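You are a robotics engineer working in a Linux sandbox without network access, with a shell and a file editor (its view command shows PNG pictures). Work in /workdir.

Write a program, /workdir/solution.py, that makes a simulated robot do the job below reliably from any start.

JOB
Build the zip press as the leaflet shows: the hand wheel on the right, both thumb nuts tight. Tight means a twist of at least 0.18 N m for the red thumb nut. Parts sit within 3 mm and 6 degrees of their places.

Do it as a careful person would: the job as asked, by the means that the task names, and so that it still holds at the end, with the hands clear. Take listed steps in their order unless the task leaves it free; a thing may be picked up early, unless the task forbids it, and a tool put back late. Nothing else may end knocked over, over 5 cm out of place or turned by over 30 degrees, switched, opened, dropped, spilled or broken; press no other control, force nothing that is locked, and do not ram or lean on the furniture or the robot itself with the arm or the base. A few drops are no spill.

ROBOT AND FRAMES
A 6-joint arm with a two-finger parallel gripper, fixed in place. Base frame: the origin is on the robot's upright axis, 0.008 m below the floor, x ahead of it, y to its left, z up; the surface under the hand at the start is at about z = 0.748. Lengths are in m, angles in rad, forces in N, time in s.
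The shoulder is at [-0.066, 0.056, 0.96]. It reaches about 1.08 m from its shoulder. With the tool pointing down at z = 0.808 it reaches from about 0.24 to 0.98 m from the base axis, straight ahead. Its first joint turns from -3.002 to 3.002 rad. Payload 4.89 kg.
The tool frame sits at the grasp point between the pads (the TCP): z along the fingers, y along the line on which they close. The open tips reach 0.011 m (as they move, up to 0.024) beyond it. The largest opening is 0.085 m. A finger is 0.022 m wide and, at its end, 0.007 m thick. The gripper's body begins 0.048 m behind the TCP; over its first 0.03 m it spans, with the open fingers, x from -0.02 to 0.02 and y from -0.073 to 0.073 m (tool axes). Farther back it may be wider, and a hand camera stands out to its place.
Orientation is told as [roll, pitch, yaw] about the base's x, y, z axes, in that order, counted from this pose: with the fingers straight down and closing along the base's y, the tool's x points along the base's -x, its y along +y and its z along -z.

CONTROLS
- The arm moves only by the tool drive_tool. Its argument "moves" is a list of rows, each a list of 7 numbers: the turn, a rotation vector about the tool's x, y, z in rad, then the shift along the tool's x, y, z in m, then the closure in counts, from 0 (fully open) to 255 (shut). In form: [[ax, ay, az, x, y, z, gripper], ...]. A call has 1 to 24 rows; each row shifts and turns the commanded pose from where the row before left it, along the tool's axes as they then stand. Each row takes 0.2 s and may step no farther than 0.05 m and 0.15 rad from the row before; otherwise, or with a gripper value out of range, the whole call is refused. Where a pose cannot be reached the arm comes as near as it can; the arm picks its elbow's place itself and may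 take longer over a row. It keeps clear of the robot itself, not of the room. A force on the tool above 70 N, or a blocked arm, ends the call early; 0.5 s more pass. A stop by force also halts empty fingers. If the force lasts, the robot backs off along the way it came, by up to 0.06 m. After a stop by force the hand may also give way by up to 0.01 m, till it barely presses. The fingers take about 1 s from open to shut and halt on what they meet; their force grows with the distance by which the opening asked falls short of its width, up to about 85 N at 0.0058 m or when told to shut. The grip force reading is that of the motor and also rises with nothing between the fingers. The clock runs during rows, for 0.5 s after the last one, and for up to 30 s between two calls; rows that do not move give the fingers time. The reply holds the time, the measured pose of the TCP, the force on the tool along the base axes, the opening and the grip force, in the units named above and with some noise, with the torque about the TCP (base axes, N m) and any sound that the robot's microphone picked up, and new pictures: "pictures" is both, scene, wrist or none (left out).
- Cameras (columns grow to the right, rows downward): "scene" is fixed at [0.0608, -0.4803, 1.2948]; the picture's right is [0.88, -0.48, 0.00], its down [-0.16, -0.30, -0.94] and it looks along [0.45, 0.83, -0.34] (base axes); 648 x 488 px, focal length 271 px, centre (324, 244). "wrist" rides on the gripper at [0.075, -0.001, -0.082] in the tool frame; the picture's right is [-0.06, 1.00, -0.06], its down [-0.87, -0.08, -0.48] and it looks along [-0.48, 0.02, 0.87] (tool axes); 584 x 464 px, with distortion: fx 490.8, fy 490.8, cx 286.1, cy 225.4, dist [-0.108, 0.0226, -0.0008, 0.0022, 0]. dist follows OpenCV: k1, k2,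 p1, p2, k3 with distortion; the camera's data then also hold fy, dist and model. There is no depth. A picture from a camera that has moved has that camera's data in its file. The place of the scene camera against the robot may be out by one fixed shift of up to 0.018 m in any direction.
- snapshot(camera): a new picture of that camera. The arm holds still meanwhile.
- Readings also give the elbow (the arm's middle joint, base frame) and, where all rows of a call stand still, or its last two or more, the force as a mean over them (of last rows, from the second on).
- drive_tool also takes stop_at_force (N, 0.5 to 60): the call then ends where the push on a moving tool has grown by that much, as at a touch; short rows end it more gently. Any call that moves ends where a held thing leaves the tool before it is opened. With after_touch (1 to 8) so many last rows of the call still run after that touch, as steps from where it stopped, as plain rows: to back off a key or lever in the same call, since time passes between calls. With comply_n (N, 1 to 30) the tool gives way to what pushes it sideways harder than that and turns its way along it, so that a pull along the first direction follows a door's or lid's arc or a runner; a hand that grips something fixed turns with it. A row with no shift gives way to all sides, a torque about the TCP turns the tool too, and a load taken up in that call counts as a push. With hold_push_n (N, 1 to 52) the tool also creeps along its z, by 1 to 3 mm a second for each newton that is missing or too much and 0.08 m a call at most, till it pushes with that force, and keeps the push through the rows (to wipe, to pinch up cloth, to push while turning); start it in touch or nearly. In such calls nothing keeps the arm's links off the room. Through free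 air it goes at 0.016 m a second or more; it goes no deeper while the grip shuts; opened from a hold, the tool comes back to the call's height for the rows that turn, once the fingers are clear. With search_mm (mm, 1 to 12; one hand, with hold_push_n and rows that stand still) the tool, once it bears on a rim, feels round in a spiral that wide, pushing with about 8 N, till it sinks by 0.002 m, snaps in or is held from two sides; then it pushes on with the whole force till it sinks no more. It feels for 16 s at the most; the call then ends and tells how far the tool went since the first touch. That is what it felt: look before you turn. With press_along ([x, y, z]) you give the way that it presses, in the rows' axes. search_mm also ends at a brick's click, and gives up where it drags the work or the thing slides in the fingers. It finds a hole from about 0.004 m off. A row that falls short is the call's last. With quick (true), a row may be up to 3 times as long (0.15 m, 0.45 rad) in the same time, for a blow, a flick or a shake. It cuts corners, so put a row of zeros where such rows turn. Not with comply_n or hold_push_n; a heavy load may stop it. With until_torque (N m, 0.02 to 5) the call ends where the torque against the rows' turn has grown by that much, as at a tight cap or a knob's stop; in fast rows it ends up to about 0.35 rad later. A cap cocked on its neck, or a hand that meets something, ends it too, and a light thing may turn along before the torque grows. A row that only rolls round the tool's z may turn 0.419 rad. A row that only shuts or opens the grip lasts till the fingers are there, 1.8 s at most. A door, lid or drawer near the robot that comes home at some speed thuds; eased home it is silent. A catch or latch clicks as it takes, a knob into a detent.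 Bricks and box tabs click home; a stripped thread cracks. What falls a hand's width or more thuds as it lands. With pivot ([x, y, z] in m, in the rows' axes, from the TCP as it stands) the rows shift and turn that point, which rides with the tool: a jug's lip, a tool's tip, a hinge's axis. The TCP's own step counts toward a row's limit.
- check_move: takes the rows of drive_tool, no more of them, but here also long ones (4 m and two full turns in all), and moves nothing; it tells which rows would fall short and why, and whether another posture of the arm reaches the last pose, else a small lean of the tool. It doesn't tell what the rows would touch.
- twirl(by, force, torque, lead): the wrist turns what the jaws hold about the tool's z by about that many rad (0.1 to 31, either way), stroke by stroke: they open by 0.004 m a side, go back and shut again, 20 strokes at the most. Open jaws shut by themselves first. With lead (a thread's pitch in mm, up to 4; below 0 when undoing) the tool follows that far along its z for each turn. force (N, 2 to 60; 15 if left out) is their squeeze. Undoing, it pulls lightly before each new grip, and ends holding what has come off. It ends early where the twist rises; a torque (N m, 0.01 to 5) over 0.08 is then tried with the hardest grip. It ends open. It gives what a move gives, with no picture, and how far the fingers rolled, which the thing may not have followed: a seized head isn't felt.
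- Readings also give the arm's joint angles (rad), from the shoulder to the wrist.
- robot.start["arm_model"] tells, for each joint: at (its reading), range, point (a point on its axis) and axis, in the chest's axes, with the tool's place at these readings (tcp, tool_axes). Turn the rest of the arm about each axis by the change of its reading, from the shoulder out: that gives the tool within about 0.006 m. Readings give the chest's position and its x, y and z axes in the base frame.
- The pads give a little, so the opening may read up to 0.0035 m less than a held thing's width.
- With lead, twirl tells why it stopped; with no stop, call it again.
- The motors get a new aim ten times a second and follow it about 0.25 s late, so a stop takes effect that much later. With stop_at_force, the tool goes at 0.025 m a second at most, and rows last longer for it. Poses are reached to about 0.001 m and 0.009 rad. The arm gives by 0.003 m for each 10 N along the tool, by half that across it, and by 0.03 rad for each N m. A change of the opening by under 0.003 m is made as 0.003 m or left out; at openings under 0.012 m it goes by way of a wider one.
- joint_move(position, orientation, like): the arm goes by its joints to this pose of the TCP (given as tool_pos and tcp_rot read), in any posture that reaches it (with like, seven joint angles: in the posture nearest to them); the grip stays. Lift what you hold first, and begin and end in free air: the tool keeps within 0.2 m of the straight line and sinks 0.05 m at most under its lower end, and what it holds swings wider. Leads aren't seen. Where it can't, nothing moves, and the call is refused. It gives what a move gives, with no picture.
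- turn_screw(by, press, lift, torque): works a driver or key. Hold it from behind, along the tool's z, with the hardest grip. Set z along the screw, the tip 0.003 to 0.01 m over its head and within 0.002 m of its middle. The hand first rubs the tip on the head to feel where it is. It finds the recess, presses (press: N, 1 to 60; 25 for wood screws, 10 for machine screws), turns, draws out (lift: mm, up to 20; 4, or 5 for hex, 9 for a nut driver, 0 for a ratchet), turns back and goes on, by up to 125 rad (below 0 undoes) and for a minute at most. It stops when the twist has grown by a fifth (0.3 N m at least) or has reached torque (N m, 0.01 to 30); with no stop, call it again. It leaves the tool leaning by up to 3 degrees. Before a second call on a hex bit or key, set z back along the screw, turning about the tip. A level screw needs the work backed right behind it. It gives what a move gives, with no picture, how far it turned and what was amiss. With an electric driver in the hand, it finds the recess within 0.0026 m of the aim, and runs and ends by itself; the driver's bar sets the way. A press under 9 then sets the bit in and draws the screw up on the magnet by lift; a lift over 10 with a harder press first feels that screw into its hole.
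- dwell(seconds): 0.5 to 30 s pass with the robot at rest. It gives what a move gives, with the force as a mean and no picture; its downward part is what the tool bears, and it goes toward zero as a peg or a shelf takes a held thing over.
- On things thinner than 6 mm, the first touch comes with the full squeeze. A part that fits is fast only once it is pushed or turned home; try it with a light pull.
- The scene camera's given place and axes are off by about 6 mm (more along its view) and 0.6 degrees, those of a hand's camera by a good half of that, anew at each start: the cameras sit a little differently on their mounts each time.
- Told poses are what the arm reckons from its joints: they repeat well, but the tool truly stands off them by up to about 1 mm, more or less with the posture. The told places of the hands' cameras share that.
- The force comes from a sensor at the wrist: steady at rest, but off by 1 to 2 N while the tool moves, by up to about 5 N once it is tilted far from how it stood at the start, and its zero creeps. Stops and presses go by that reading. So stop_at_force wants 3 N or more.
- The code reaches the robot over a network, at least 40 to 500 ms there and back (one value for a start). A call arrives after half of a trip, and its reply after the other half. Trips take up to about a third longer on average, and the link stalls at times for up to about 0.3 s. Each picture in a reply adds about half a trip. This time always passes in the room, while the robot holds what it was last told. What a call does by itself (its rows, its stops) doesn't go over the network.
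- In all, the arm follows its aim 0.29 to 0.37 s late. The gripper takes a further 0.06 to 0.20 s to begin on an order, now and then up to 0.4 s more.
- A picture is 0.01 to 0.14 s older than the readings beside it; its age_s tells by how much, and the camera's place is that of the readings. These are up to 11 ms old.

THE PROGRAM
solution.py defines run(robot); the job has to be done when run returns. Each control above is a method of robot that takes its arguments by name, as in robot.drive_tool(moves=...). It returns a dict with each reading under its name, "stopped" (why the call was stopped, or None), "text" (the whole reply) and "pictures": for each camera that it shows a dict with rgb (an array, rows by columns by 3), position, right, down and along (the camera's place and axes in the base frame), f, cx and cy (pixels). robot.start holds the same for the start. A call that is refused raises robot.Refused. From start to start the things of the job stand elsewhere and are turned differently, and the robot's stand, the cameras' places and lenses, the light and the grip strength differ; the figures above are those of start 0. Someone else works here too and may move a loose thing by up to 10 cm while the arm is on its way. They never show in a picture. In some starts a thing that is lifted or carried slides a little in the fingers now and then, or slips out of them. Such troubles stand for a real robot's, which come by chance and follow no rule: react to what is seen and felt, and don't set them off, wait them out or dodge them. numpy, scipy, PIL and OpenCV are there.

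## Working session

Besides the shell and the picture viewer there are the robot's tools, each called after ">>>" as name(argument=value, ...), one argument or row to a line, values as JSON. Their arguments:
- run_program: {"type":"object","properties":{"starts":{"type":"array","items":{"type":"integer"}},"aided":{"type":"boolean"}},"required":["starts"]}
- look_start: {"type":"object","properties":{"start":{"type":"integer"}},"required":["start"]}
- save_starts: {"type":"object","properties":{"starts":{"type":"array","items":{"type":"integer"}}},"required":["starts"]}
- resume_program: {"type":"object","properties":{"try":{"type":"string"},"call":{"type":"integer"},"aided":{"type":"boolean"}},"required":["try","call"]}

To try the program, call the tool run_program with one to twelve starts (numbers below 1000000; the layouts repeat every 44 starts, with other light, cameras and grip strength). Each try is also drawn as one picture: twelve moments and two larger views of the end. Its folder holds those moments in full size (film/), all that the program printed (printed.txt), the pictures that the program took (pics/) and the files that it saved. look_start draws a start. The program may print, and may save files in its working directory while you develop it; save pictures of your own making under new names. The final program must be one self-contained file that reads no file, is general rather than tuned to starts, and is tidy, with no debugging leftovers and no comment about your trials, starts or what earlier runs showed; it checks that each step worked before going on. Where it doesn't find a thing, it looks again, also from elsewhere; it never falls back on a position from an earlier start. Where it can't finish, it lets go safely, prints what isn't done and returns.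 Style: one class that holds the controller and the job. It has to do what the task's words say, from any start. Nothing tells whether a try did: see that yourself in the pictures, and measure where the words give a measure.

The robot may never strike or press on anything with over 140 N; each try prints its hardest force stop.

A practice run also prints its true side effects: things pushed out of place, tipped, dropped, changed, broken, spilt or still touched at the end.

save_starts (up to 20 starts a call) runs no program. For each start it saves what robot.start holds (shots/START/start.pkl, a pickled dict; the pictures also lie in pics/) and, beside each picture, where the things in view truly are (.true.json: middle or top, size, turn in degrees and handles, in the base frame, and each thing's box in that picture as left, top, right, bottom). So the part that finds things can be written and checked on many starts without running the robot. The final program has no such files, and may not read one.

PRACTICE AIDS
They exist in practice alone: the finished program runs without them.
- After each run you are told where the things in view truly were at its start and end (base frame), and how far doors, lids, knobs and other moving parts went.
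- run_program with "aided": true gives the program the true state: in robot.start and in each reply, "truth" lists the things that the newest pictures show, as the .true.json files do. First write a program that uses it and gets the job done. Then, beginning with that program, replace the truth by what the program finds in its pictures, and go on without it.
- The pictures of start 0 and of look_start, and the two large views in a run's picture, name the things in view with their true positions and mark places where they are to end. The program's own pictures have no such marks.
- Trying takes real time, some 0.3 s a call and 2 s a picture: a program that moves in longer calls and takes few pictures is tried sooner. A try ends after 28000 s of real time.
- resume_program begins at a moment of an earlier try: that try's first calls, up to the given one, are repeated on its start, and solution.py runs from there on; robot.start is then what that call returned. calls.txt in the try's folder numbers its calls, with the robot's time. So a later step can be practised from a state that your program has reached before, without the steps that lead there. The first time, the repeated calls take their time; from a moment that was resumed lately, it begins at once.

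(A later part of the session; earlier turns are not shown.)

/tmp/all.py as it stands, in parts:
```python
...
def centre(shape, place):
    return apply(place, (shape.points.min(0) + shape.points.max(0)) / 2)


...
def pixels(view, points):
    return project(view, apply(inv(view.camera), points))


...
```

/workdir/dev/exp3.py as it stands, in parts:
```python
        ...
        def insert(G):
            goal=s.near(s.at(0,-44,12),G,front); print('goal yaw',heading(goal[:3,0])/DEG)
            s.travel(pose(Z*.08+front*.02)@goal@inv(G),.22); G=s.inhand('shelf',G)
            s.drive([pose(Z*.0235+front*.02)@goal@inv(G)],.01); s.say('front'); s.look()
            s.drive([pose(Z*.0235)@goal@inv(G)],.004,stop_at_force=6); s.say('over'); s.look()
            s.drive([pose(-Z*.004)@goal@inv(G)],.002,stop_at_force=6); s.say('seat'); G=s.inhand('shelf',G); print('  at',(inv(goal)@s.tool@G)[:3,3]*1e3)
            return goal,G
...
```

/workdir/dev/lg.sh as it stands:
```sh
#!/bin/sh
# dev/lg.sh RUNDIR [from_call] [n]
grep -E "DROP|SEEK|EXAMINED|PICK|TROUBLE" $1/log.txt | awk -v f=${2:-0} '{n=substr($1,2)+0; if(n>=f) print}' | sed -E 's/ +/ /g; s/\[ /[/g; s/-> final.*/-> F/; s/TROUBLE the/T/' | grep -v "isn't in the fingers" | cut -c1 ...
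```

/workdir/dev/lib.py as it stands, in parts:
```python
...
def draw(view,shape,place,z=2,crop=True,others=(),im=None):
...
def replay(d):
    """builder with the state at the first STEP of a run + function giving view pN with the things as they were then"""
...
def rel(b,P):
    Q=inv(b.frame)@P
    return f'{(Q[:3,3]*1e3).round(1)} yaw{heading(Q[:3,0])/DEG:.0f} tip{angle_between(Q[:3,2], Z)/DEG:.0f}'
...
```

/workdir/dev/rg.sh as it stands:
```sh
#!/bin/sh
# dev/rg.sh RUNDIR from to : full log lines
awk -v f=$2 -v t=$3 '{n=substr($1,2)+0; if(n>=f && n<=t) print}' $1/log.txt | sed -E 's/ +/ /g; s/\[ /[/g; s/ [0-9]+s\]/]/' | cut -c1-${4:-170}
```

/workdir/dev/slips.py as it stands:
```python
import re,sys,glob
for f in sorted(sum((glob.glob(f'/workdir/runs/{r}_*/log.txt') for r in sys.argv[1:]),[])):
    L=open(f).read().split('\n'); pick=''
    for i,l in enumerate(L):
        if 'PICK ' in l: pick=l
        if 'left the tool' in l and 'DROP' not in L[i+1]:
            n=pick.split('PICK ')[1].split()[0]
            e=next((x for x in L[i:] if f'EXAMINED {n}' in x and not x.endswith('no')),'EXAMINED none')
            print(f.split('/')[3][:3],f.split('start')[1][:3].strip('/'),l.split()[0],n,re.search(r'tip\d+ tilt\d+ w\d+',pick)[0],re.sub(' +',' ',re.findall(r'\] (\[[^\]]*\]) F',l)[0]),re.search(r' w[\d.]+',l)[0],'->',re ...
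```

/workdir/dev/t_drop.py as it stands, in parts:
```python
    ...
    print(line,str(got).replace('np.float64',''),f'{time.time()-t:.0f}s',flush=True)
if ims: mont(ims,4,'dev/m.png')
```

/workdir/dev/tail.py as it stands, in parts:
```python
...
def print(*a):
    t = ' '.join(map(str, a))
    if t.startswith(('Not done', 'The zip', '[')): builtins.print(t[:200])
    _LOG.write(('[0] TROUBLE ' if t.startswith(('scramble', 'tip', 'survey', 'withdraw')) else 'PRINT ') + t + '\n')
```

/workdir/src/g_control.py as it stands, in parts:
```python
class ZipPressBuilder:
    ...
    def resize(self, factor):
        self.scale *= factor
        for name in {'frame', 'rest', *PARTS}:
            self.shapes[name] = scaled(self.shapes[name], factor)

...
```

>>> run_program(
  starts=[69,70,71,72,73,74,75,76,77,78,79,80],
)

```text
start 69: the program ran to its end; ended at 821 s after 241 calls; force stops 0; side effects: none; picture: runs/025_start69/film.png
truly, at the start (base frame, m): blue bearing block middle [0.548, 0.545, 0.746], turned 46.0 degrees; blue bearing block middle [0.419, 0.8, 0.746], turned -135.0 degrees; blue bearing block middle [0.419, 0.388, 0.746], turned -41.0 degrees; blue bearing block middle [0.517, 0.629, 0.746], turned -153.0 degrees; silver drive roller middle [0.742, 0.214, 0.762], turned -43.0 degrees; orange rubber roller middle [0.415, 0.6, 0.762], turned -72.0 degrees; yellow bridge plate middle [0.522, 0.114, 0.741], turned -14.0 degrees; white feed shelf middle [0.816, 0.299, 0.753], turned 56.0 degrees; red thumb nut middle [0.326, 0.676, 0.739], turned 118.0 degrees; red thumb nut middle [0.453, 0.662, 0.739], turned -139.0 degrees; wooden roller rest middle [0.733, 0.224, 0.748], turned -43.0 degrees
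truly, at the end (base frame, m): blue bearing block middle [0.608, 0.355, 0.758], turned 134.0 degrees; blue bearing block middle [0.608, 0.355, 0.788], turned 134.0 degrees; blue bearing block middle [0.525, 0.44, 0.758], turned -46.0 degrees; blue bearing block middle [0.525, 0.44, 0.788], turned 134.0 degrees; silver drive roller middle [0.577, 0.387, 0.767], turned -46.0 degrees; yellow bridge plate middle [0.567, 0.397, 0.812], turned -46.0 degrees; white feed shelf middle [0.535, 0.368, 0.765], turned 134.0 degrees; red thumb nut middle [0.595, 0.343, 0.83], turned 44.0 degrees; red thumb nut middle [0.537, 0.452, 0.83], turned -152.0 degrees; wooden roller rest middle [0.733, 0.224, 0.748], turned -43.0 degrees; wooden roller rest middle [0.416, 0.6, 0.748], turned -72.0 degrees; leaflet middle [0.817, 0.6, 0.864], turned -38.0 degrees
The zip press is built.
[0] parks, cpu 81

start 70: the program ran to its end; ended at 841 s after 239 calls; force stops 0; side effects: none; picture: runs/025_start70/film.png
truly, at the start (base frame, m): blue bearing block middle [0.338, 0.594, 0.755], turned 65.0 degrees; blue bearing block middle [0.575, 0.629, 0.755], turned 86.0 degrees; blue bearing block middle [0.333, 0.354, 0.755], turned 71.0 degrees; blue bearing block middle [0.314, 0.527, 0.755], turned 68.0 degrees; silver drive roller middle [0.642, 0.193, 0.77], turned -21.0 degrees; orange rubber roller middle [0.391, 0.69, 0.77], turned -34.0 degrees; yellow bridge plate middle [0.696, 0.539, 0.75], turned 31.0 degrees; white feed shelf middle [0.833, 0.287, 0.761], turned 135.0 degrees; red thumb nut middle [0.511, 0.699, 0.748], turned -65.0 degrees; red thumb nut middle [0.46, 0.777, 0.748], turned 110.0 degrees; wooden roller rest middle [0.629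, 0.197, 0.757], turned -21.0 degrees
truly, at the end (base frame, m): blue bearing block middle [0.591, 0.459, 0.766], turned 140.0 degrees; blue bearing block middle [0.5, 0.535, 0.766], turned 140.0 degrees; blue bearing block middle [0.591, 0.459, 0.796], turned 140.0 degrees; blue bearing block middle [0.501, 0.535, 0.796], turned 140.0 degrees; silver drive roller middle [0.556, 0.488, 0.775], turned -40.0 degrees; yellow bridge plate middle [0.546, 0.498, 0.821], turned -40.0 degrees; white feed shelf middle [0.518, 0.465, 0.773], turned 140.0 degrees; red thumb nut middle [0.511, 0.548, 0.838], turned 166.0 degrees; red thumb nut middle [0.579, 0.446, 0.838], turned -28.0 degrees; wooden roller rest middle [0.629, 0.198, 0.757], turned -22.0 degrees; wooden roller rest middle [0.391, 0.691, 0.757], turned -34.0 degrees; leaflet middle [0.768, 0.759, 0.863], turned -45.0 degrees
The zip press is built.
[0] parks, cpu 74

start 71: the program ran to its end; ended at 913 s after 273 calls; force stops 0; side effects: none; picture: runs/025_start71/film.png
truly, at the start (base frame, m): blue bearing block middle [0.497, 0.693, 0.758], turned -55.0 degrees; blue bearing block middle [0.315, 0.475, 0.758], turned 106.0 degrees; blue bearing block middle [0.456, 0.933, 0.758], turned 121.0 degrees; blue bearing block middle [0.365, 0.433, 0.758], turned -7.0 degrees; silver drive roller middle [0.759, 0.343, 0.774], turned -30.0 degrees; orange rubber roller middle [0.361, 0.678, 0.774], turned -15.0 degrees; yellow bridge plate middle [0.739, 0.529, 0.753], turned -164.0 degrees; white feed shelf middle [0.616, 0.392, 0.765], turned -143.0 degrees; red thumb nut middle [0.466, 0.776, 0.751], turned 132.0 degrees; red thumb nut middle [0.476, 0.873, 0.751],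 turned 28.0 degrees
truly, at the end (base frame, m): blue bearing block middle [0.481, 0.586, 0.77], turned -38.0 degrees; blue bearing block middle [0.481, 0.586, 0.8], turned 141.0 degrees; blue bearing block middle [0.574, 0.512, 0.77], turned -39.0 degrees; silver drive roller middle [0.538, 0.541, 0.779], turned -38.0 degrees; yellow bridge plate middle [0.527, 0.55, 0.825], turned 141.0 degrees; white feed shelf middle [0.5, 0.515, 0.777], turned -39.0 degrees; red thumb nut middle [0.491, 0.6, 0.843], turned 161.0 degrees; red thumb nut middle [0.563, 0.498, 0.843], turned 6.0 degrees; wooden roller rest middle [0.362, 0.679, 0.76], turned -15.0 degrees; tumbler middle [0.362, 0.267, 0.789], turned -81.0 degrees; wooden roller rest middle [0.747, 0.35, 0.76], turned -30.0 degrees; leaflet middle [0.765, 0.786, 0.871], turned -37.0 degrees
The zip press is built.
[2] parks, cpu 88

start 72: the program ran to its end; ended at 775 s after 230 calls; force stops 0; side effects: none; picture: runs/025_start72/film.png
truly, at the start (base frame, m): blue bearing block middle [0.296, 0.293, 0.75], turned -35.0 degrees; blue bearing block middle [0.353, 0.402, 0.75], turned -21.0 degrees; blue bearing block middle [0.568, 0.465, 0.75], turned -43.0 degrees; blue bearing block middle [0.569, 0.716, 0.75], turned 11.0 degrees; silver drive roller middle [0.654, 0.089, 0.765], turned -36.0 degrees; orange rubber roller middle [0.369, 0.584, 0.765], turned -22.0 degrees; yellow bridge plate middle [0.771, 0.353, 0.745], turned -123.0 degrees; white feed shelf middle [0.858, 0.146, 0.756], turned 113.0 degrees; red thumb nut middle [0.461, 0.515, 0.743], turned -16.0 degrees; red thumb nut middle [0.485, 0.6, 0.743], turned -133.0 degrees; wooden roller rest middle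 [0.368, 0.583, 0.752], turned -22.0 degrees; tumbler middle [0.397, 0.188, 0.782], turned 39.0 degrees
truly, at the end (base frame, m): blue bearing block middle [0.567, 0.401, 0.79], turned -49.0 degrees; blue bearing block middle [0.642, 0.315, 0.762], turned -49.0 degrees; blue bearing block middle [0.567, 0.401, 0.762], turned -49.0 degrees; blue bearing block middle [0.642, 0.314, 0.79], turned -49.0 degrees; silver drive roller middle [0.613, 0.348, 0.77], turned -49.0 degrees; orange rubber roller middle [0.605, 0.358, 0.799], turned -49.0 degrees; yellow bridge plate middle [0.605, 0.357, 0.814], turned 131.0 degrees; white feed shelf middle [0.573, 0.33, 0.768], turned 131.0 degrees; red thumb nut middle [0.579, 0.412, 0.831], turned -118.0 degrees; red thumb nut middle [0.629, 0.303, 0.831], turned 120.0 degrees; tumbler middle [0.397, 0.188, 0.782], turned 39.0 degrees; wooden roller rest middle [0.644, 0.098, 0.752], turned -36.0 degrees; wooden roller rest middle [0.368, 0.583, 0.752], turned -22.0 degrees; leaflet middle [0.883, 0.571, 0.869], turned -52.0 degrees
The zip press is built.
[0] parks, cpu 72

start 73: the program ran to its end; ended at 1057 s after 297 calls; force stops 0; side effects: none; picture: runs/025_start73/film.png
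truly, at the start (base frame, m): blue bearing block middle [0.605, 0.487, 0.747], turned -49.0 degrees; blue bearing block middle [0.685, 0.525, 0.747], turned -68.0 degrees; blue bearing block middle [0.605, 0.293, 0.747], turned -9.0 degrees; blue bearing block middle [0.545, 0.437, 0.747], turned -147.0 degrees; silver drive roller middle [0.936, 0.185, 0.762], turned -35.0 degrees; orange rubber roller middle [0.573, 0.668, 0.762], turned -40.0 degrees; yellow bridge plate middle [0.828, 0.408, 0.741], turned 65.0 degrees; white feed shelf middle [0.722, 0.078, 0.753], turned 144.0 degrees; red thumb nut middle [0.601, 0.542, 0.74], turned 0.0 degrees; red thumb nut middle [0.509, 0.368, 0.74], turned 14.0 degrees; tumbler middle [0.533, 0.146, 0.778], turned -175.0 degrees
truly, at the end (base frame, m): blue bearing block middle [0.714, 0.344, 0.758], turned -47.0 degrees; blue bearing block middle [0.634, 0.429, 0.758], turned -47.0 degrees; blue bearing block middle [0.634, 0.429, 0.787], turned -47.0 degrees; silver drive roller middle [0.684, 0.376, 0.767], turned -47.0 degrees; yellow bridge plate middle [0.674, 0.386, 0.812], turned -47.0 degrees; white feed shelf middle [0.643, 0.357, 0.765], turned 133.0 degrees; red thumb nut middle [0.701, 0.332, 0.829], turned 61.0 degrees; red thumb nut middle [0.647, 0.441, 0.829], turned 138.0 degrees; tumbler middle [0.533, 0.146, 0.778], turned -175.0 degrees; wooden roller rest middle [0.925, 0.193, 0.748], turned -35.0 degrees; leaflet middle [0.959, 0.571, 0.869], turned -49.0 degrees; wooden roller rest middle [0.572, 0.668, 0.748], turned -40.0 degrees
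The zip press is built.
[2] parks, cpu 151

start 74: the program ran to its end; ended at 761 s after 240 calls; force stops 0; side effects: none; picture: runs/025_start74/film.png
truly, at the start (base frame, m): blue bearing block middle [0.274, 0.755, 0.75], turned 6.0 degrees; blue bearing block middle [0.166, 0.676, 0.75], turned 102.0 degrees; blue bearing block middle [0.144, 0.535, 0.75], turned -58.0 degrees; blue bearing block middle [0.306, 0.458, 0.75], turned 8.0 degrees; silver drive roller middle [0.686, 0.203, 0.765], turned -61.0 degrees; orange rubber roller middle [0.244, 0.625, 0.765], turned -73.0 degrees; yellow bridge plate middle [0.572, 0.533, 0.745], turned 146.0 degrees; white feed shelf middle [0.462, 0.272, 0.756], turned -78.0 degrees; red thumb nut middle [0.544, 0.665, 0.743], turned -83.0 degrees; red thumb nut middle [0.386, 0.792, 0.743], turned 158.0 degrees; wooden roller rest middle [0.243, 0.624, 0.752], turned -73.0 degrees
truly, at the end (base frame, m): blue bearing block middle [0.524, 0.421, 0.79], turned 136.0 degrees; blue bearing block middle [0.524, 0.421, 0.761], turned -44.0 degrees; blue bearing block middle [0.441, 0.501, 0.761], turned -44.0 degrees; silver drive roller middle [0.492, 0.452, 0.77], turned -44.0 degrees; yellow bridge plate middle [0.483, 0.462, 0.814], turned 136.0 degrees; white feed shelf middle [0.453, 0.431, 0.768], turned -44.0 degrees; red thumb nut middle [0.453, 0.513, 0.831], turned 76.0 degrees; red thumb nut middle [0.512, 0.409, 0.831], turned -53.0 degrees; wooden roller rest middle [0.243, 0.624, 0.752], turned -73.0 degrees; wooden roller rest middle [0.679, 0.214, 0.752], turned -61.0 degrees; leaflet middle [0.77, 0.672, 0.863], turned -48.0 degrees
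The zip press is built.
[0] parks, cpu 72

start 75: the program ran to its end; ended at 923 s after 263 calls; force stops 0; side effects: none; picture: runs/025_start75/film.png
truly, at the start (base frame, m): blue bearing block middle [0.48, 0.241, 0.758], turned -102.0 degrees; blue bearing block middle [0.275, 0.257, 0.758], turned -34.0 degrees; blue bearing block middle [0.541, 0.633, 0.758], turned 51.0 degrees; blue bearing block middle [0.355, 0.57, 0.758], turned -51.0 degrees; silver drive roller middle [0.64, 0.016, 0.773], turned -53.0 degrees; orange rubber roller middle [0.457, 0.43, 0.773], turned -79.0 degrees; yellow bridge plate middle [0.797, 0.156, 0.753], turned 161.0 degrees; white feed shelf middle [0.634, 0.399, 0.764], turned -40.0 degrees; red thumb nut middle [0.559, 0.592, 0.752], turned -145.0 degrees; red thumb nut middle [0.401, 0.564, 0.752], turned 156.0 degrees; wooden roller rest middle [0.632, 0.025, 0.76], turned -53.0 degrees; wooden roller rest middle [0.456, 0.429, 0.76], turned -79.0 degrees
truly, at the end (base frame, m): blue bearing block middle [0.567, 0.292, 0.769], turned -51.0 degrees; blue bearing block middle [0.637, 0.205, 0.769], turned -51.0 degrees; blue bearing block middle [0.567, 0.292, 0.797], turned 129.0 degrees; silver drive roller middle [0.61, 0.238, 0.777], turned -51.0 degrees; yellow bridge plate middle [0.602, 0.249, 0.82], turned 129.0 degrees; white feed shelf middle [0.57, 0.224, 0.775], turned -51.0 degrees; red thumb nut middle [0.58, 0.302, 0.837], turned -112.0 degrees; red thumb nut middle [0.624, 0.196, 0.837], turned 168.0 degrees; wooden roller rest middle [0.632, 0.025, 0.76], turned -53.0 degrees; wooden roller rest middle [0.456, 0.43, 0.76], turned -79.0 degrees; leaflet middle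 [0.817, 0.507, 0.882], turned -47.0 degrees
The zip press is built.
[0] parks, cpu 96

start 76: the program ran to its end; ended at 1642 s after 441 calls; force stops 0; side effects: none; picture: runs/025_start76/film.png
truly, at the start (base frame, m): blue bearing block middle [0.697, 0.488, 0.747], turned -119.0 degrees; blue bearing block middle [0.45, 0.625, 0.747], turned 64.0 degrees; blue bearing block middle [0.328, 0.514, 0.747], turned 70.0 degrees; silver drive roller middle [0.678, 0.19, 0.762], turned -25.0 degrees; orange rubber roller middle [0.36, 0.63, 0.762], turned -77.0 degrees; yellow bridge plate middle [0.502, 0.304, 0.742], turned -175.0 degrees; white feed shelf middle [0.809, 0.213, 0.753], turned 178.0 degrees; red thumb nut middle [0.439, 0.739, 0.74], turned -72.0 degrees; red thumb nut middle [0.51, 0.672, 0.74], turned 22.0 degrees; tumbler middle [0.291, 0.325, 0.778], turned -43.0 degrees; wooden roller rest middle [0.361, 0.63, 0.748], turned -77.0 degrees
truly, at the end (base frame, m): blue bearing block middle [0.496, 0.485, 0.758], turned -49.0 degrees; blue bearing block middle [0.571, 0.4, 0.758], turned 131.0 degrees; blue bearing block middle [0.571, 0.4, 0.786], turned -49.0 degrees; blue bearing block middle [0.496, 0.485, 0.786], turned 131.0 degrees; silver drive roller middle [0.543, 0.432, 0.766], turned -49.0 degrees; orange rubber roller middle [0.534, 0.442, 0.795], turned 131.0 degrees; yellow bridge plate middle [0.534, 0.442, 0.81], turned 131.0 degrees; white feed shelf middle [0.474, 0.159, 0.754], turned 178.0 degrees; red thumb nut middle [0.558, 0.389, 0.827], turned -48.0 degrees; red thumb nut middle [0.508, 0.496, 0.827], turned 59.0 degrees; wooden roller rest middle [0.666, 0.199, 0.748], turned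 -30.0 degrees; tumbler middle [0.291, 0.325, 0.778], turned -43.0 degrees
Not done: feed shelf
[12] parks, cpu 312

start 77: the program ran to its end; ended at 1113 s after 294 calls; force stops 0; side effects: none; picture: runs/025_start77/film.png
truly, at the start (base frame, m): blue bearing block middle [0.483, 0.177, 0.765], turned 139.0 degrees; blue bearing block middle [0.713, 0.471, 0.765], turned 147.0 degrees; blue bearing block middle [0.371, 0.326, 0.765], turned 143.0 degrees; blue bearing block middle [0.345, 0.534, 0.765], turned 11.0 degrees; silver drive roller middle [0.819, 0.16, 0.78], turned -51.0 degrees; orange rubber roller middle [0.46, 0.601, 0.78], turned -29.0 degrees; yellow bridge plate middle [0.733, 0.321, 0.759], turned -60.0 degrees; white feed shelf middle [0.634, 0.447, 0.771], turned -63.0 degrees; red thumb nut middle [0.629, 0.561, 0.758], turned 114.0 degrees; red thumb nut middle [0.563, 0.566, 0.758], turned -70.0 degrees
truly, at the end (base frame, m): blue bearing block middle [0.629, 0.319, 0.776], turned 131.0 degrees; blue bearing block middle [0.553, 0.408, 0.776], turned 131.0 degrees; blue bearing block middle [0.554, 0.408, 0.805], turned 130.0 degrees; silver drive roller middle [0.601, 0.352, 0.785], turned -49.0 degrees; yellow bridge plate middle [0.592, 0.363, 0.83], turned -50.0 degrees; white feed shelf middle [0.559, 0.336, 0.782], turned -50.0 degrees; red thumb nut middle [0.566, 0.419, 0.847], turned 134.0 degrees; red thumb nut middle [0.616, 0.308, 0.847], turned -58.0 degrees; wooden roller rest middle [0.81, 0.17, 0.766], turned -51.0 degrees; leaflet middle [0.806, 0.588, 0.875], turned -52.0 degrees; wooden roller rest middle [0.461, 0.603, 0.766], turned -29.0 degrees
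The zip press is built.
[2] parks, cpu 92

start 78: the program ran to its end; ended at 1007 s after 328 calls; force stops 0; side effects: none; picture: runs/025_start78/film.png
truly, at the start (base frame, m): blue bearing block middle [0.58, 0.624, 0.748], turned -107.0 degrees; blue bearing block middle [0.612, 0.574, 0.748], turned 140.0 degrees; blue bearing block middle [0.445, 0.761, 0.748], turned 20.0 degrees; blue bearing block middle [0.391, 0.45, 0.748], turned -24.0 degrees; silver drive roller middle [0.566, 0.315, 0.763], turned -71.0 degrees; orange rubber roller middle [0.351, 0.725, 0.763], turned -57.0 degrees; yellow bridge plate middle [0.692, 0.494, 0.743], turned 11.0 degrees; white feed shelf middle [0.653, 0.674, 0.754], turned 160.0 degrees; red thumb nut middle [0.458, 0.901, 0.742], turned 112.0 degrees; red thumb nut middle [0.437, 0.951, 0.742], turned -126.0 degrees; wooden roller rest middle [0.561, 0.327, 0.75], turned -71.0 degrees; tumbler middle [0.722, 0.224, 0.78], turned 72.0 degrees
truly, at the end (base frame, m): blue bearing block middle [0.589, 0.526, 0.759], turned -42.0 degrees; blue bearing block middle [0.505, 0.6, 0.759], turned 139.0 degrees; silver drive roller middle [0.557, 0.554, 0.767], turned -42.0 degrees; yellow bridge plate middle [0.547, 0.563, 0.81], turned -41.0 degrees; white feed shelf middle [0.52, 0.533, 0.765], turned 139.0 degrees; red thumb nut middle [0.516, 0.612, 0.827], turned -77.0 degrees; red thumb nut middle [0.578, 0.514, 0.827], turned -26.0 degrees; wooden roller rest middle [0.561, 0.327, 0.75], turned -71.0 degrees; wooden roller rest middle [0.351, 0.725, 0.75], turned -57.0 degrees; leaflet middle [0.709, 0.832, 0.859], turned -42.0 degrees; tumbler middle [0.722, 0.224, 0.78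], turned 72.0 degrees
The zip press is built.
[5] parks, cpu 187

start 79: the program ran to its end; ended at 834 s after 251 calls; force stops 0; side effects: none; picture: runs/025_start79/film.png
truly, at the start (base frame, m): blue bearing block middle [0.564, 0.61, 0.748], turned 93.0 degrees; blue bearing block middle [0.426, 0.889, 0.748], turned 29.0 degrees; blue bearing block middle [0.367, 0.44, 0.748], turned 120.0 degrees; blue bearing block middle [0.512, 0.698, 0.748], turned -163.0 degrees; silver drive roller middle [0.77, 0.3, 0.763], turned -39.0 degrees; orange rubber roller middle [0.446, 0.655, 0.763], turned -34.0 degrees; yellow bridge plate middle [0.802, 0.422, 0.743], turned -10.0 degrees; white feed shelf middle [0.508, 0.39, 0.754], turned -15.0 degrees; red thumb nut middle [0.511, 0.575, 0.741], turned -160.0 degrees; red thumb nut middle [0.401, 0.755, 0.741], turned -123.0 degrees; tumbler middle [0.609, 0.228, 0.78], turned 37.0 degrees; wooden roller rest middle [0.76, 0.309, 0.75], turned -39.0 degrees
truly, at the end (base frame, m): blue bearing block middle [0.537, 0.542, 0.759], turned 141.0 degrees; blue bearing block middle [0.537, 0.542, 0.788], turned 141.0 degrees; blue bearing block middle [0.626, 0.471, 0.759], turned 142.0 degrees; silver drive roller middle [0.592, 0.499, 0.768], turned -38.0 degrees; yellow bridge plate middle [0.582, 0.506, 0.812], turned -39.0 degrees; white feed shelf middle [0.556, 0.474, 0.766], turned -38.0 degrees; red thumb nut middle [0.547, 0.555, 0.828], turned -25.0 degrees; red thumb nut middle [0.616, 0.458, 0.828], turned -108.0 degrees; wooden roller rest middle [0.446, 0.656, 0.75], turned -34.0 degrees; tumbler middle [0.609, 0.228, 0.78], turned 37.0 degrees; leaflet middle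 [0.804, 0.671, 0.871], turned -40.0 degrees; wooden roller rest middle [0.76, 0.309, 0.75], turned -39.0 degrees
The zip press is built.
[0] parks, cpu 99

start 80: the program ran to its end; ended at 1055 s after 298 calls; force stops 0; side effects: none; picture: runs/025_start80/film.png
truly, at the start (base frame, m): blue bearing block middle [0.283, 0.59, 0.757], turned -60.0 degrees; blue bearing block middle [0.449, 0.797, 0.757], turned -121.0 degrees; blue bearing block middle [0.375, 0.642, 0.757], turned -139.0 degrees; blue bearing block middle [0.608, 0.633, 0.757], turned -110.0 degrees; silver drive roller middle [0.695, 0.256, 0.772], turned -13.0 degrees; orange rubber roller middle [0.562, 0.741, 0.772], turned -49.0 degrees; yellow bridge plate middle [0.735, 0.555, 0.752], turned -120.0 degrees; white feed shelf middle [0.82, 0.379, 0.763], turned -19.0 degrees; red thumb nut middle [0.694, 0.735, 0.75], turned 126.0 degrees; red thumb nut middle [0.457, 0.845, 0.75], turned -168.0 degrees; tumbler middle [0.489, 0.287, 0.788], turned 36.0 degrees; wooden roller rest middle [0.682, 0.258, 0.758], turned -13.0 degrees
truly, at the end (base frame, m): blue bearing block middle [0.649, 0.486, 0.768], turned 133.0 degrees; blue bearing block middle [0.572, 0.57, 0.768], turned -47.0 degrees; silver drive roller middle [0.62, 0.518, 0.776], turned -47.0 degrees; yellow bridge plate middle [0.611, 0.528, 0.82], turned 133.0 degrees; white feed shelf middle [0.58, 0.499, 0.774], turned -47.0 degrees; red thumb nut middle [0.638, 0.475, 0.837], turned -94.0 degrees; red thumb nut middle [0.584, 0.581, 0.837], turned 65.0 degrees; tumbler middle [0.489, 0.287, 0.788], turned 36.0 degrees; wooden roller rest middle [0.562, 0.741, 0.758], turned -49.0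 degrees; wooden roller rest middle [0.682, 0.258, 0.758], turned -13.0 degrees; leaflet middle [0.885, 0.739, 0.873], turned -52.0 degrees
The zip press is built.
[3] parks, cpu 125
```

```bash
cd /workdir && dev/lg.sh runs/025_start76 0 100 | tail -45; for s in 69 70 71 72 73 74 75 77 78 79 80; do echo "== $s"; dev/lg.sh runs/025_start$s 0 100 | grep -v -- "-> F"; done; python3 dev/slips.py 025
```

```text
[40 p20 97s] PICK block [73.8 153.2 0. ] yaw110 tip0 tilt0 w20/32 cost0.2 -> F
[58 p25 139s] PICK block [-191.2 57.7 0. ] yaw113 tip0 tilt0 w20/32 cost0.2 -> F
[76 p30 182s] PICK silver [272.8 -62. 29.3] yaw23 tip0 tilt0 w28/40 cost0.3 -> F
[84 p32 204s] SEEK silver
[97 p38 237s] EXAMINED silver [272.9 -60. 29.2] yaw19 tip0
[99 p39 250s] PICK silver [272.6 -60. 29.3] yaw19 tip0 tilt0 w28/40 cost0.3 -> F
[116 p44 291s] PICK block [-188.5 -107.2 0. ] yaw119 tip0 tilt0 w20/32 cost0.2 -> F
[124 p46 312s] SEEK block
[137 p52 347s] EXAMINED block [-109.3 1.6 -0. ] yaw11 tip0
[139 p53 359s] PICK block [-109.3 1.5 0. ] yaw11 tip0 tilt5 w20/26 cost4.2 -> F
[156 p58 403s] PICK block [-419.8 37.7 0. ] yaw45 tip0 tilt0 w20/32 cost0.1 -> F
[175 p63 450s] PICK orange [-254.4 -6.7 29.3] yaw-28 tip0 tilt0 w28/40 cost0.3 -> F
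[192 p68 489s] PICK bridge [83.5 -114.8 0. ] yaw53 tip0 tilt0 w47/59 cost0.2 -> F
[209 p73 528s] PICK nut [-187.6 133.7 0. ] yaw47 tip0 tilt0 w25/37 cost0.2 -> F
[232 p78 758s] PICK nut [-284.3 124.8 0. ] yaw50 tip0 tilt0 w25/37 cost0.2 -> F
[257 p83 996s] PICK shelf [356.9 59.5 -0. ] yaw47 tip0 tilt0 w3/15 cost0.2 -> F
[267 p85 1028s] SEEK shelf
[280 p91 1083s] EXAMINED shelf no
[287 p94 1122s] EXAMINED shelf no
[319 p109 1216s] EXAMINED shelf no
[327 p112 1261s] EXAMINED shelf no
[358 p127 1344s] EXAMINED shelf [251.9 -194.4 18.6] yaw123 tip82
[360 p128 1368s] PICK shelf [251.9 -194.6 18.6] yaw123 tip82 tilt0 w68/80 cost27.0 -> PARK [160.2 -222. 18.6] yaw49 tip82
[376 p132 1407s] PICK shelf [161.9 -222.3 18.6] yaw49 tip82 tilt28 w68/80 cost6.9 -> PARK [140. -235. 0.] yaw49 tip0
[379 p133 1418s] TROUBLE a move ended early (stopped in row 12: the force on the tool changed by as much as was asked; the commanded pose now lies on 
[382 p134 1428s] PICK shelf [162.3 -222.1 18.6] yaw49 tip82 tilt28 w68/80 cost8.9 -> PARK [140. -235. 0.] yaw49 tip0
[385 p135 1439s] TROUBLE a move ended early (stopped in row 11: the force on the tool changed by as much as was asked; the commanded pose now lies on 
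[388 p136 1449s] PICK shelf [162.9 -222. 18.6] yaw47 tip82 tilt28 w68/80 cost10.9 -> PARK [140. -235. 0.] yaw49 tip0
[391 p137 1460s] TROUBLE a move ended early (stopped in row 12: the force on the tool changed by as much as was asked; the commanded pose now lies on 
[394 p138 1470s] PICK shelf [162.5 -221.6 18.6] yaw48 tip82 tilt28 w68/80 cost12.9 -> PARK [140. -235. 0.] yaw49 tip0
[397 p139 1481s] TROUBLE a move ended early (stopped in row 11: the force on the tool changed by as much as was asked; the commanded pose now lies on 
[400 p140 1491s] PICK shelf [162. -221.1 18.6] yaw47 tip82 tilt28 w68/80 cost14.9 -> PARK [140. -235. 0.] yaw49 tip0
[403 p141 1503s] TROUBLE a move ended early (stopped in row 11: the force on the tool changed by as much as was asked; the commanded pose now lies on 
[406 p142 1513s] PICK shelf [162.1 -220.3 18.6] yaw47 tip82 tilt28 w68/80 cost16.9 -> PARK [140. -235. 0.] yaw49 tip0
[409 p143 1524s] TROUBLE a move ended early (stopped in row 10: the force on the tool changed by as much as was asked; the commanded pose now lies on 
[412 p144 1534s] PICK shelf [161.7 -219.6 18.6] yaw47 tip82 tilt28 w68/80 cost18.9 -> PARK [140. -235. 0.] yaw49 tip0
[415 p145 1546s] TROUBLE a move ended early (stopped in row 10: the force on the tool changed by as much as was asked; the commanded pose now lies on 
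[418 p146 1556s] PICK shelf [161.6 -219.4 18.6] yaw47 tip82 tilt28 w68/80 cost20.9 -> PARK [140. -235. 0.] yaw49 tip0
[421 p147 1568s] TROUBLE a move ended early (stopped in row 11: the force on the tool changed by as much as was asked; the commanded pose now lies on 
[424 p148 1578s] PICK shelf [160.9 -219.3 18.6] yaw46 tip82 tilt28 w68/80 cost22.9 -> PARK [140. -235. 0.] yaw49 tip0
[427 p149 1590s] TROUBLE a move ended early (stopped in row 10: the force on the tool changed by as much as was asked; the commanded pose now lies on 
[430 p150 1600s] PICK shelf [159.9 -218.5 18.6] yaw46 tip82 tilt28 w68/80 cost24.9 -> PARK [105. -200. 0.] yaw49 tip0
[433 p151 1612s] TROUBLE a move ended early (stopped in row 10: the force on the tool changed by as much as was asked; the commanded pose now lies on 
[436 p152 1623s] PICK shelf [159.2 -217.9 18.6] yaw46 tip82 tilt28 w68/80 cost26.9 -> PARK [105. -200. 0.] yaw49 tip0
[439 p153 1635s] TROUBLE a move ended early (stopped in row 10: the force on the tool changed by as much as was asked; the commanded pose now lies on 
== 69
[42 p21 92s] T bearing block is no longer where it was
[51 p25 112s] EXAMINED block [-153.3 -80.9 -0. ] yaw3 tip0
[93 p38 207s] EXAMINED silver [240.6 -1.6 29.9] yaw3 tip0
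== 70
[42 p21 88s] T bearing block is no longer where it was
[51 p25 105s] EXAMINED block [-76.6 172.9 -0. ] yaw127 tip0
== 71
[46 p21 100s] T fingers didn't get a proper hold of the bearing block
[57 p25 130s] EXAMINED block [-140.1 156. -0. ] yaw-15 tip0
[127 p45 287s] PICK block [-295.2 255.8 -0. ] yaw-20 tip0 tilt35 w21/33 cost4.4 -> PARK [-140. -165. 0.] yaw38 tip0
[217 p69 638s] PICK nut [-241.7 221.6 -0. ] yaw38 tip0 tilt20 w26/38 cost3.9 -> PARK [-140. -165. 0.] yaw38 tip0
== 72
[212 p68 732s] EXAMINED shelf [326.1 52.5 0. ] yaw-18 tip0
== 73
[81 p33 174s] EXAMINED silver [311.6 51.4 30.2] yaw12 tip0
[121 p46 260s] EXAMINED block [-94.4 102.3 -0. ] yaw-20 tip0
[203 p68 620s] SEEK nut
[216 p74 650s] EXAMINED nut [-167.2 -61.9 15.7] yaw46 tip180
[218 p75 678s] PICK nut [-166.6 -62. 15.7] yaw47 tip180 tilt55 w25/37 cost32.6 -> PARK [-204.6 -54.2 12.6] yaw-103 tip90
[241 p82 755s] EXAMINED nut [-205.3 -54.5 12.6] yaw-103 tip90
[241 p82 755s] PICK nut [-205.3 -54.5 12.6] yaw-103 tip90 tilt35 w25/37 cost5.0 -> PARK [-210. -60. 0.] yaw137 tip0
== 74
[41 p21 80s] T bearing block is no longer where it was
[50 p25 99s] EXAMINED block [-205.5 -167.6 0. ] yaw50 tip0
== 75
[223 p69 818s] EXAMINED shelf [-93.6 119.7 0. ] yaw11 tip0
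[231 p71 839s] SEEK shelf
[244 p77 871s] EXAMINED shelf [-150.6 50.9 0.2] yaw-168 tip0
== 77
[98 p38 240s] EXAMINED block [-114. -192. -0.] yaw12 tip0
[123 p45 300s] SEEK block
[136 p51 337s] EXAMINED block [-237.9 37.9 17.6] yaw-67 tip104
[144 p55 370s] EXAMINED block [-237.8 38. 17.8] yaw113 tip104
[144 p55 370s] PICK block [-237.8 38. 17.8] yaw113 tip104 tilt4 w28/40 cost13.8 -> PARK [-200.6 -48.9 10.1] yaw-74 tip90
[150 p57 397s] Tre is no free way for the hand
[158 p58 422s] PICK block [-201.1 -49.3 10.1] yaw-74 tip90 tilt35 w28/40 cost4.9 -> PARK [-210. -60. 0.] yaw50 tip0
[277 p90 1072s] EXAMINED shelf [-35.8 86.3 0. ] yaw-13 tip0
== 78
[75 p30 146s] PICK bridge [154.1 44.5 -0. ] yaw53 tip0 tilt0 w46/58 cost1.0 -> PARK [245. 10. 0.] yaw42 tip0
[177 p59 344s] PICK nut [-290.5 194.1 0. ] yaw44 tip0 tilt20 w24/36 cost3.8 -> PARK [-105. -165. 0.] yaw42 tip0
[214 p68 557s] PICK nut [-338.7 217.4 0. ] yaw42 tip0 tilt28 w24/36 cost4.6 -> PARK [-105. -165. 0.] yaw42 tip0
[238 p74 612s] SEEK nut
[251 p80 640s] EXAMINED nut [94.7 -95.2 15. ] yaw40 tip180
[253 p81 672s] PICK nut [94.9 -94.8 15. ] yaw41 tip180 tilt55 w24/36 cost33.3 -> PARK [5.6 -160. 12. ] yaw-65 tip90
[269 p85 742s] PICK nut [6.8 -163. 12. ] yaw-65 tip90 tilt45 w24/36 cost5.8 -> PARK [0. -165. 0.] yaw42 tip0
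[311 p97 968s] EXAMINED shelf [5.7 153.7 0.2] yaw21 tip0
== 79
[211 p68 733s] EXAMINED shelf [14.8 -136.8 0. ] yaw24 tip0
[219 p70 753s] SEEK shelf
[232 p76 787s] EXAMINED shelf [-5.7 -153. 0. ] yaw13 tip1
== 80
[121 p42 304s] SEEK block
[134 p48 338s] EXAMINED block [12.3 -117. 28.5] yaw-13 tip180
[137 p49 358s] PICK block [12.1 -117.2 28.5] yaw-13 tip180 tilt45 w28/40 cost18.1 -> PARK [-25.3 -189.6 9.9] yaw-55 tip90
[152 p53 402s] PICK block [-25.5 -191.2 9.9] yaw-55 tip90 tilt35 w28/40 cost4.9 -> PARK [-35. -200. -0.] yaw47 tip0
[242 p77 772s] PICK nut [-94.2 201.1 0. ] yaw47 tip0 tilt20 w25/37 cost3.5 -> PARK [-210. -25. 0.] yaw47 tip0
025 73 [202 nut tip0 tilt0 w25 [-139.1 -62.6 50.8]  w20.5 ->   [-167.2 -61.9 15.7] yaw46 tip180
025 75 [230 shelf tip0 tilt0 w3 [-200.1 9.7 113.1]  w0.0 ->   [-150.6 50.9 0.2] yaw-168 tip0
025 76 [83 silver tip0 tilt0 w28 [235.8 -76.9 97.4]  w22.4 ->   [272.9 -60. 29.2] yaw19 tip0
025 76 [123 block tip0 tilt0 w20 [-57.5 0.4 147.1]  w15.1 ->   [-109.3 1.6 -0. ] yaw11 tip0
025 76 [266 shelf tip0 tilt0 w3 [-41.2 -67.8 108.1]  w0.0 ->   [ 251.9 -194.4 18.6] yaw123 tip82
025 77 [122 block tip0 tilt0 w20 [-123. -13.1 158.8]  w15.1 ->   [-237.9 37.9 17.6] yaw-67 tip104
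025 78 [237 nut tip0 tilt0 w24 [ 48.3 -88.2 107. ]  w19.2 ->   [ 94.7 -95.2 15. ] yaw40 tip180
025 79 [218 shelf tip0 tilt0 w3 [ -27.4 -112.8 100. ]  w0.0 ->   [ -5.7 -153. 0. ] yaw13 tip1
025 80 [120 block tip0 tilt0 w20 [ 24.1 -39.2 153.9]  w14.4 ->   [ 12.3 -117. 28.5] yaw-13 tip180
```

View /workdir/runs/025_start76/film.png

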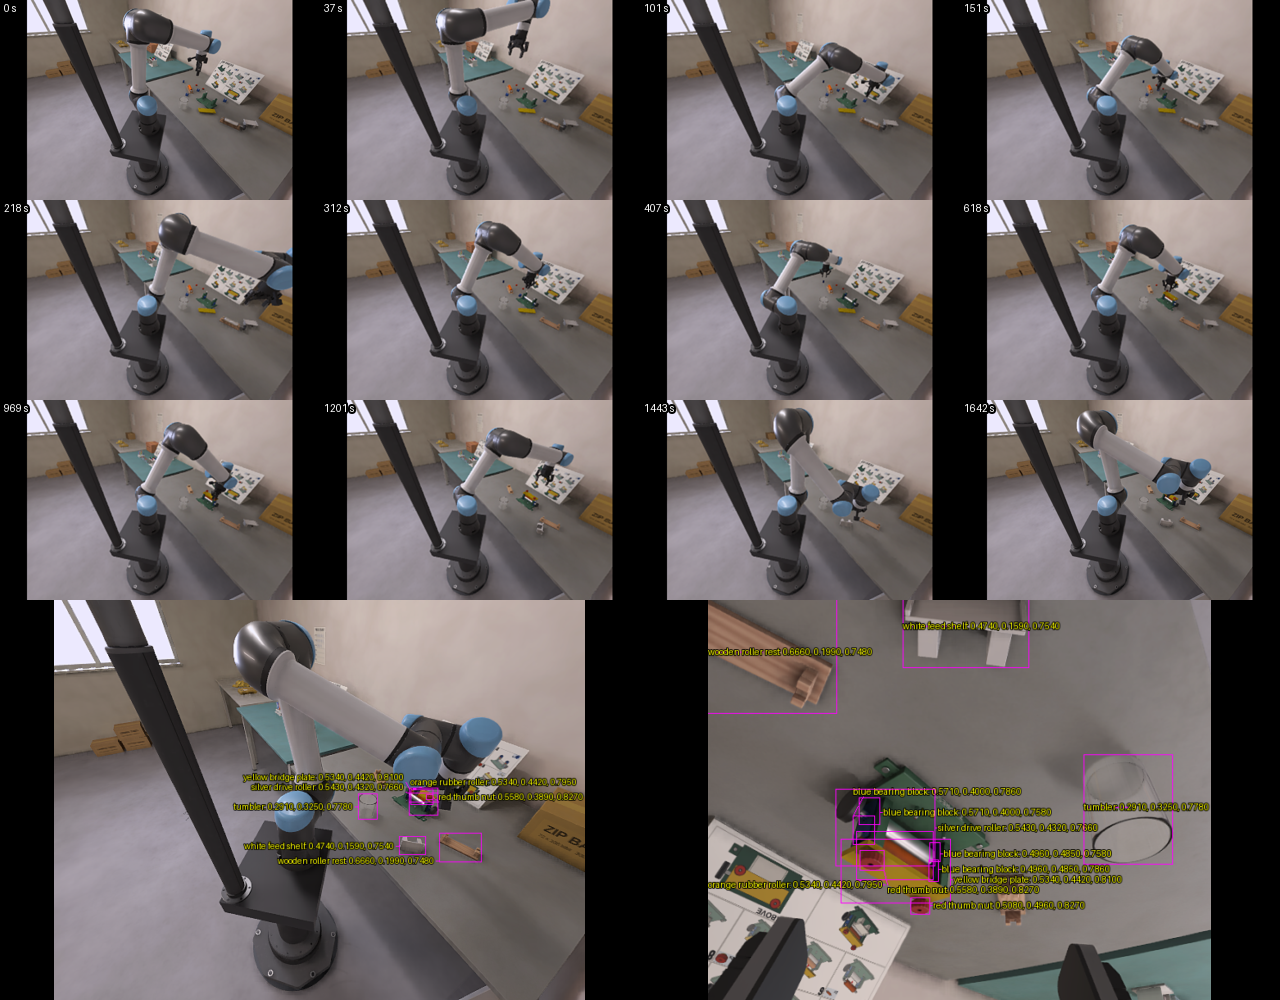

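```bash
cd /workdir && dev/rg.sh runs/025_start76 358 392 200; sed -n '/^def shelf_solids/,/^def /p' src/b_shapes.py; cat > /tmp/t2.py <<'E'
import sys; sys.path.insert(0,'dev')
from lib import *
b,view=replay('runs/025_start76')
ims=[]
for n in (128,132,133,134):
    v=view(n); t=[t for t in b.things if t.name=='shelf'][0]
    print(n, rel(b,t.place)); im=draw(v,t.shape,t.place,z=3,crop=False); 
    c=pixels(v,centre(t.shape,t.place)[None])[0]*3; x,y=np.maximum(c.astype(int)-[380,300],0)
    ims.append(cv2.resize(im[y:y+600,x:x+760],(760,600)))
cv2.imwrite('dev/m.png',np.vstack([np.hstack(ims[:2]),np.hstack(ims[2:])])[:,:,::-1])
E
python3 /tmp/t2.py
```

```text
[358 p127] match rest 0.58 v3 g1 [270.3 -60.2 0. ] yaw19 tip0 moved [-2.3 -0.2 0. ]
[358 p127] match shelf 0.64 v3 g16 [251.9 -194.4 18.6] yaw123 tip82
[358 p127] match shelf 0.69 v3 g4 [252.1 -194.3 18.7] yaw-57 tip80
[358 p127] EXAMINED shelf [251.9 -194.4 18.6] yaw123 tip82
[360 p128] match shelf 0.73 v1 g16 [251.9 -194.6 18.6] yaw123 tip82
[360 p128] PICK shelf [251.9 -194.6 18.6] yaw123 tip82 tilt0 w68/80 cost27.0 -> PARK [160.2 -222. 18.6] yaw49 tip82
[362 p129] match shelf 0.77 v1 g1 [251.6 -194.3 18.6] yaw123 tip82 moved [-0.3 0.2 0. ]
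[363 p129] drive11 [6] [261.5 -188.2 31.4] F[0. -0.6 0.2] w80.4 g0 
[364 p129] drive1 [] [261.5 -188.2 31.7] F[-0.2 -0.6 0.4] w68.0 g36 
[365 p130] hold 0.86 w-0.1 at [11.6 -0.6 13.4] d[0.8 -0.6 0.4] [0.3 -0. -0.1]
[366 p130] drive2 [20] [261.1 -188.1 39.4] F[-0. -0.6 -0.4] w68.0 g35 
[368 p131] hold 0.76 w-0.1 at [11.6 -0.7 13.5] d[0. -0.1 0.2] [-0.2 2.8 -0.2]
[369 p131] drive1 [] [169.8 -228.6 41.1] F[-0. -0.9 -0.5] w68.0 g36 
[370 p131] drive1 [5] [169.7 -228.7 40.8] F[0. -1.1 -0.3] w68.0 g37 
[371 p131] drive9 [5] [169.2 -229.1 32.4] F[-0.6 -1.2 0.8] w68.0 g36 ['stopped in row 9']
[371 p131] lowered [-0.1 -0.4 0.5]
[372 p131] drive1 [] [169.3 -229.1 32.4] F[-0.2 -1. 0.2] w75.9 g0 
[373 p131] STEP feed shelf
[376 p132] match shelf 0.67 v1 g16 [161.9 -222.3 18.6] yaw49 tip82
[376 p132] PICK shelf [161.9 -222.3 18.6] yaw49 tip82 tilt28 w68/80 cost6.9 -> PARK [140. -235. 0.] yaw49 tip0
[378 p133] match shelf 0.61 v1 g1 [162. -222.2 18.6] yaw49 tip82 moved [0.1 0.1 -0. ]
[379 p133] drive12 [6] [179.7 -237.2 62.2] F[0.8 -2.1 -0. ] w80.1 g0 ['stopped in row 12']
[379 p133] TROUBLE a move ended early (stopped in row 12: the force on the tool changed by as much as was asked; the commanded pose now lies on the row's line, as far along as the tool got)
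[380 p133] drive19 [20] [179.7 -238.1 156.9] F[0.7 -1.6 -0. ] w80.1 g0 
[380 p133] STEP feed shelf
[382 p134] match shelf 0.68 v1 g16 [162.3 -222.1 18.6] yaw49 tip82
[382 p134] PICK shelf [162.3 -222.1 18.6] yaw49 tip82 tilt28 w68/80 cost8.9 -> PARK [140. -235. 0.] yaw49 tip0
[384 p135] match shelf 0.63 v1 g1 [162.2 -222.2 18.6] yaw48 tip82 moved [-0.1 -0. -0. ]
[385 p135] drive11 [6] [180.1 -237.6 62.6] F[1.2 -1.6 2.2] w80.1 g0 ['stopped in row 11']
[385 p135] TROUBLE a move ended early (stopped in row 11: the force on the tool changed by as much as was asked; the commanded pose now lies on the row's line, as far along as the tool got)
[386 p135] drive19 [20] [180.2 -238.5 157.2] F[0.7 -2.4 0.2] w80.1 g0 
[386 p135] STEP feed shelf
[388 p136] match shelf 0.68 v1 g16 [162.9 -222. 18.6] yaw47 tip82
[388 p136] PICK shelf [162.9 -222. 18.6] yaw47 tip82 tilt28 w68/80 cost10.9 -> PARK [140. -235. 0.] yaw49 tip0
[390 p137] match shelf 0.58 v1 g1 [163. -221.8 18.6] yaw47 tip82 moved [0.1 0.1 -0. ]
[391 p137] drive12 [6] [180.3 -238.1 63.3] F[0.7 -1.8 2.2] w80.1 g0 ['stopped in row 12']
[391 p137] TROUBLE a move ended early (stopped in row 12: the force on the tool changed by as much as was asked; the commanded pose now lies on the row's line, as far along as the tool got)
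[392 p137] drive19 [20] [180.4 -238.2 155.3] F[1. -2.5 0.2] w80.1 g0 
[392 p137] STEP feed shelf
def shelf_solids():
    solids = [box((-45, 45), (-25, 25), (34.7, SHELF_DECK))]
    for side in SIDES:
        solids += [box((41.3 * side, 45 * side), (-25, 25), (SHELF_DECK, SHELF_TOP)),
                   box((20 * side, 36 * side), (-19.5, 19.5), (0, 34.7))]
    return solids


def leaflet_solids():
128 [ 251.9 -194.4   18.6] yaw123 tip82
132 [ 160.2 -222.    18.6] yaw49 tip82
133 [ 161.9 -222.3   18.6] yaw49 tip82
134 [ 162.  -222.2   18.6] yaw49 tip82
```

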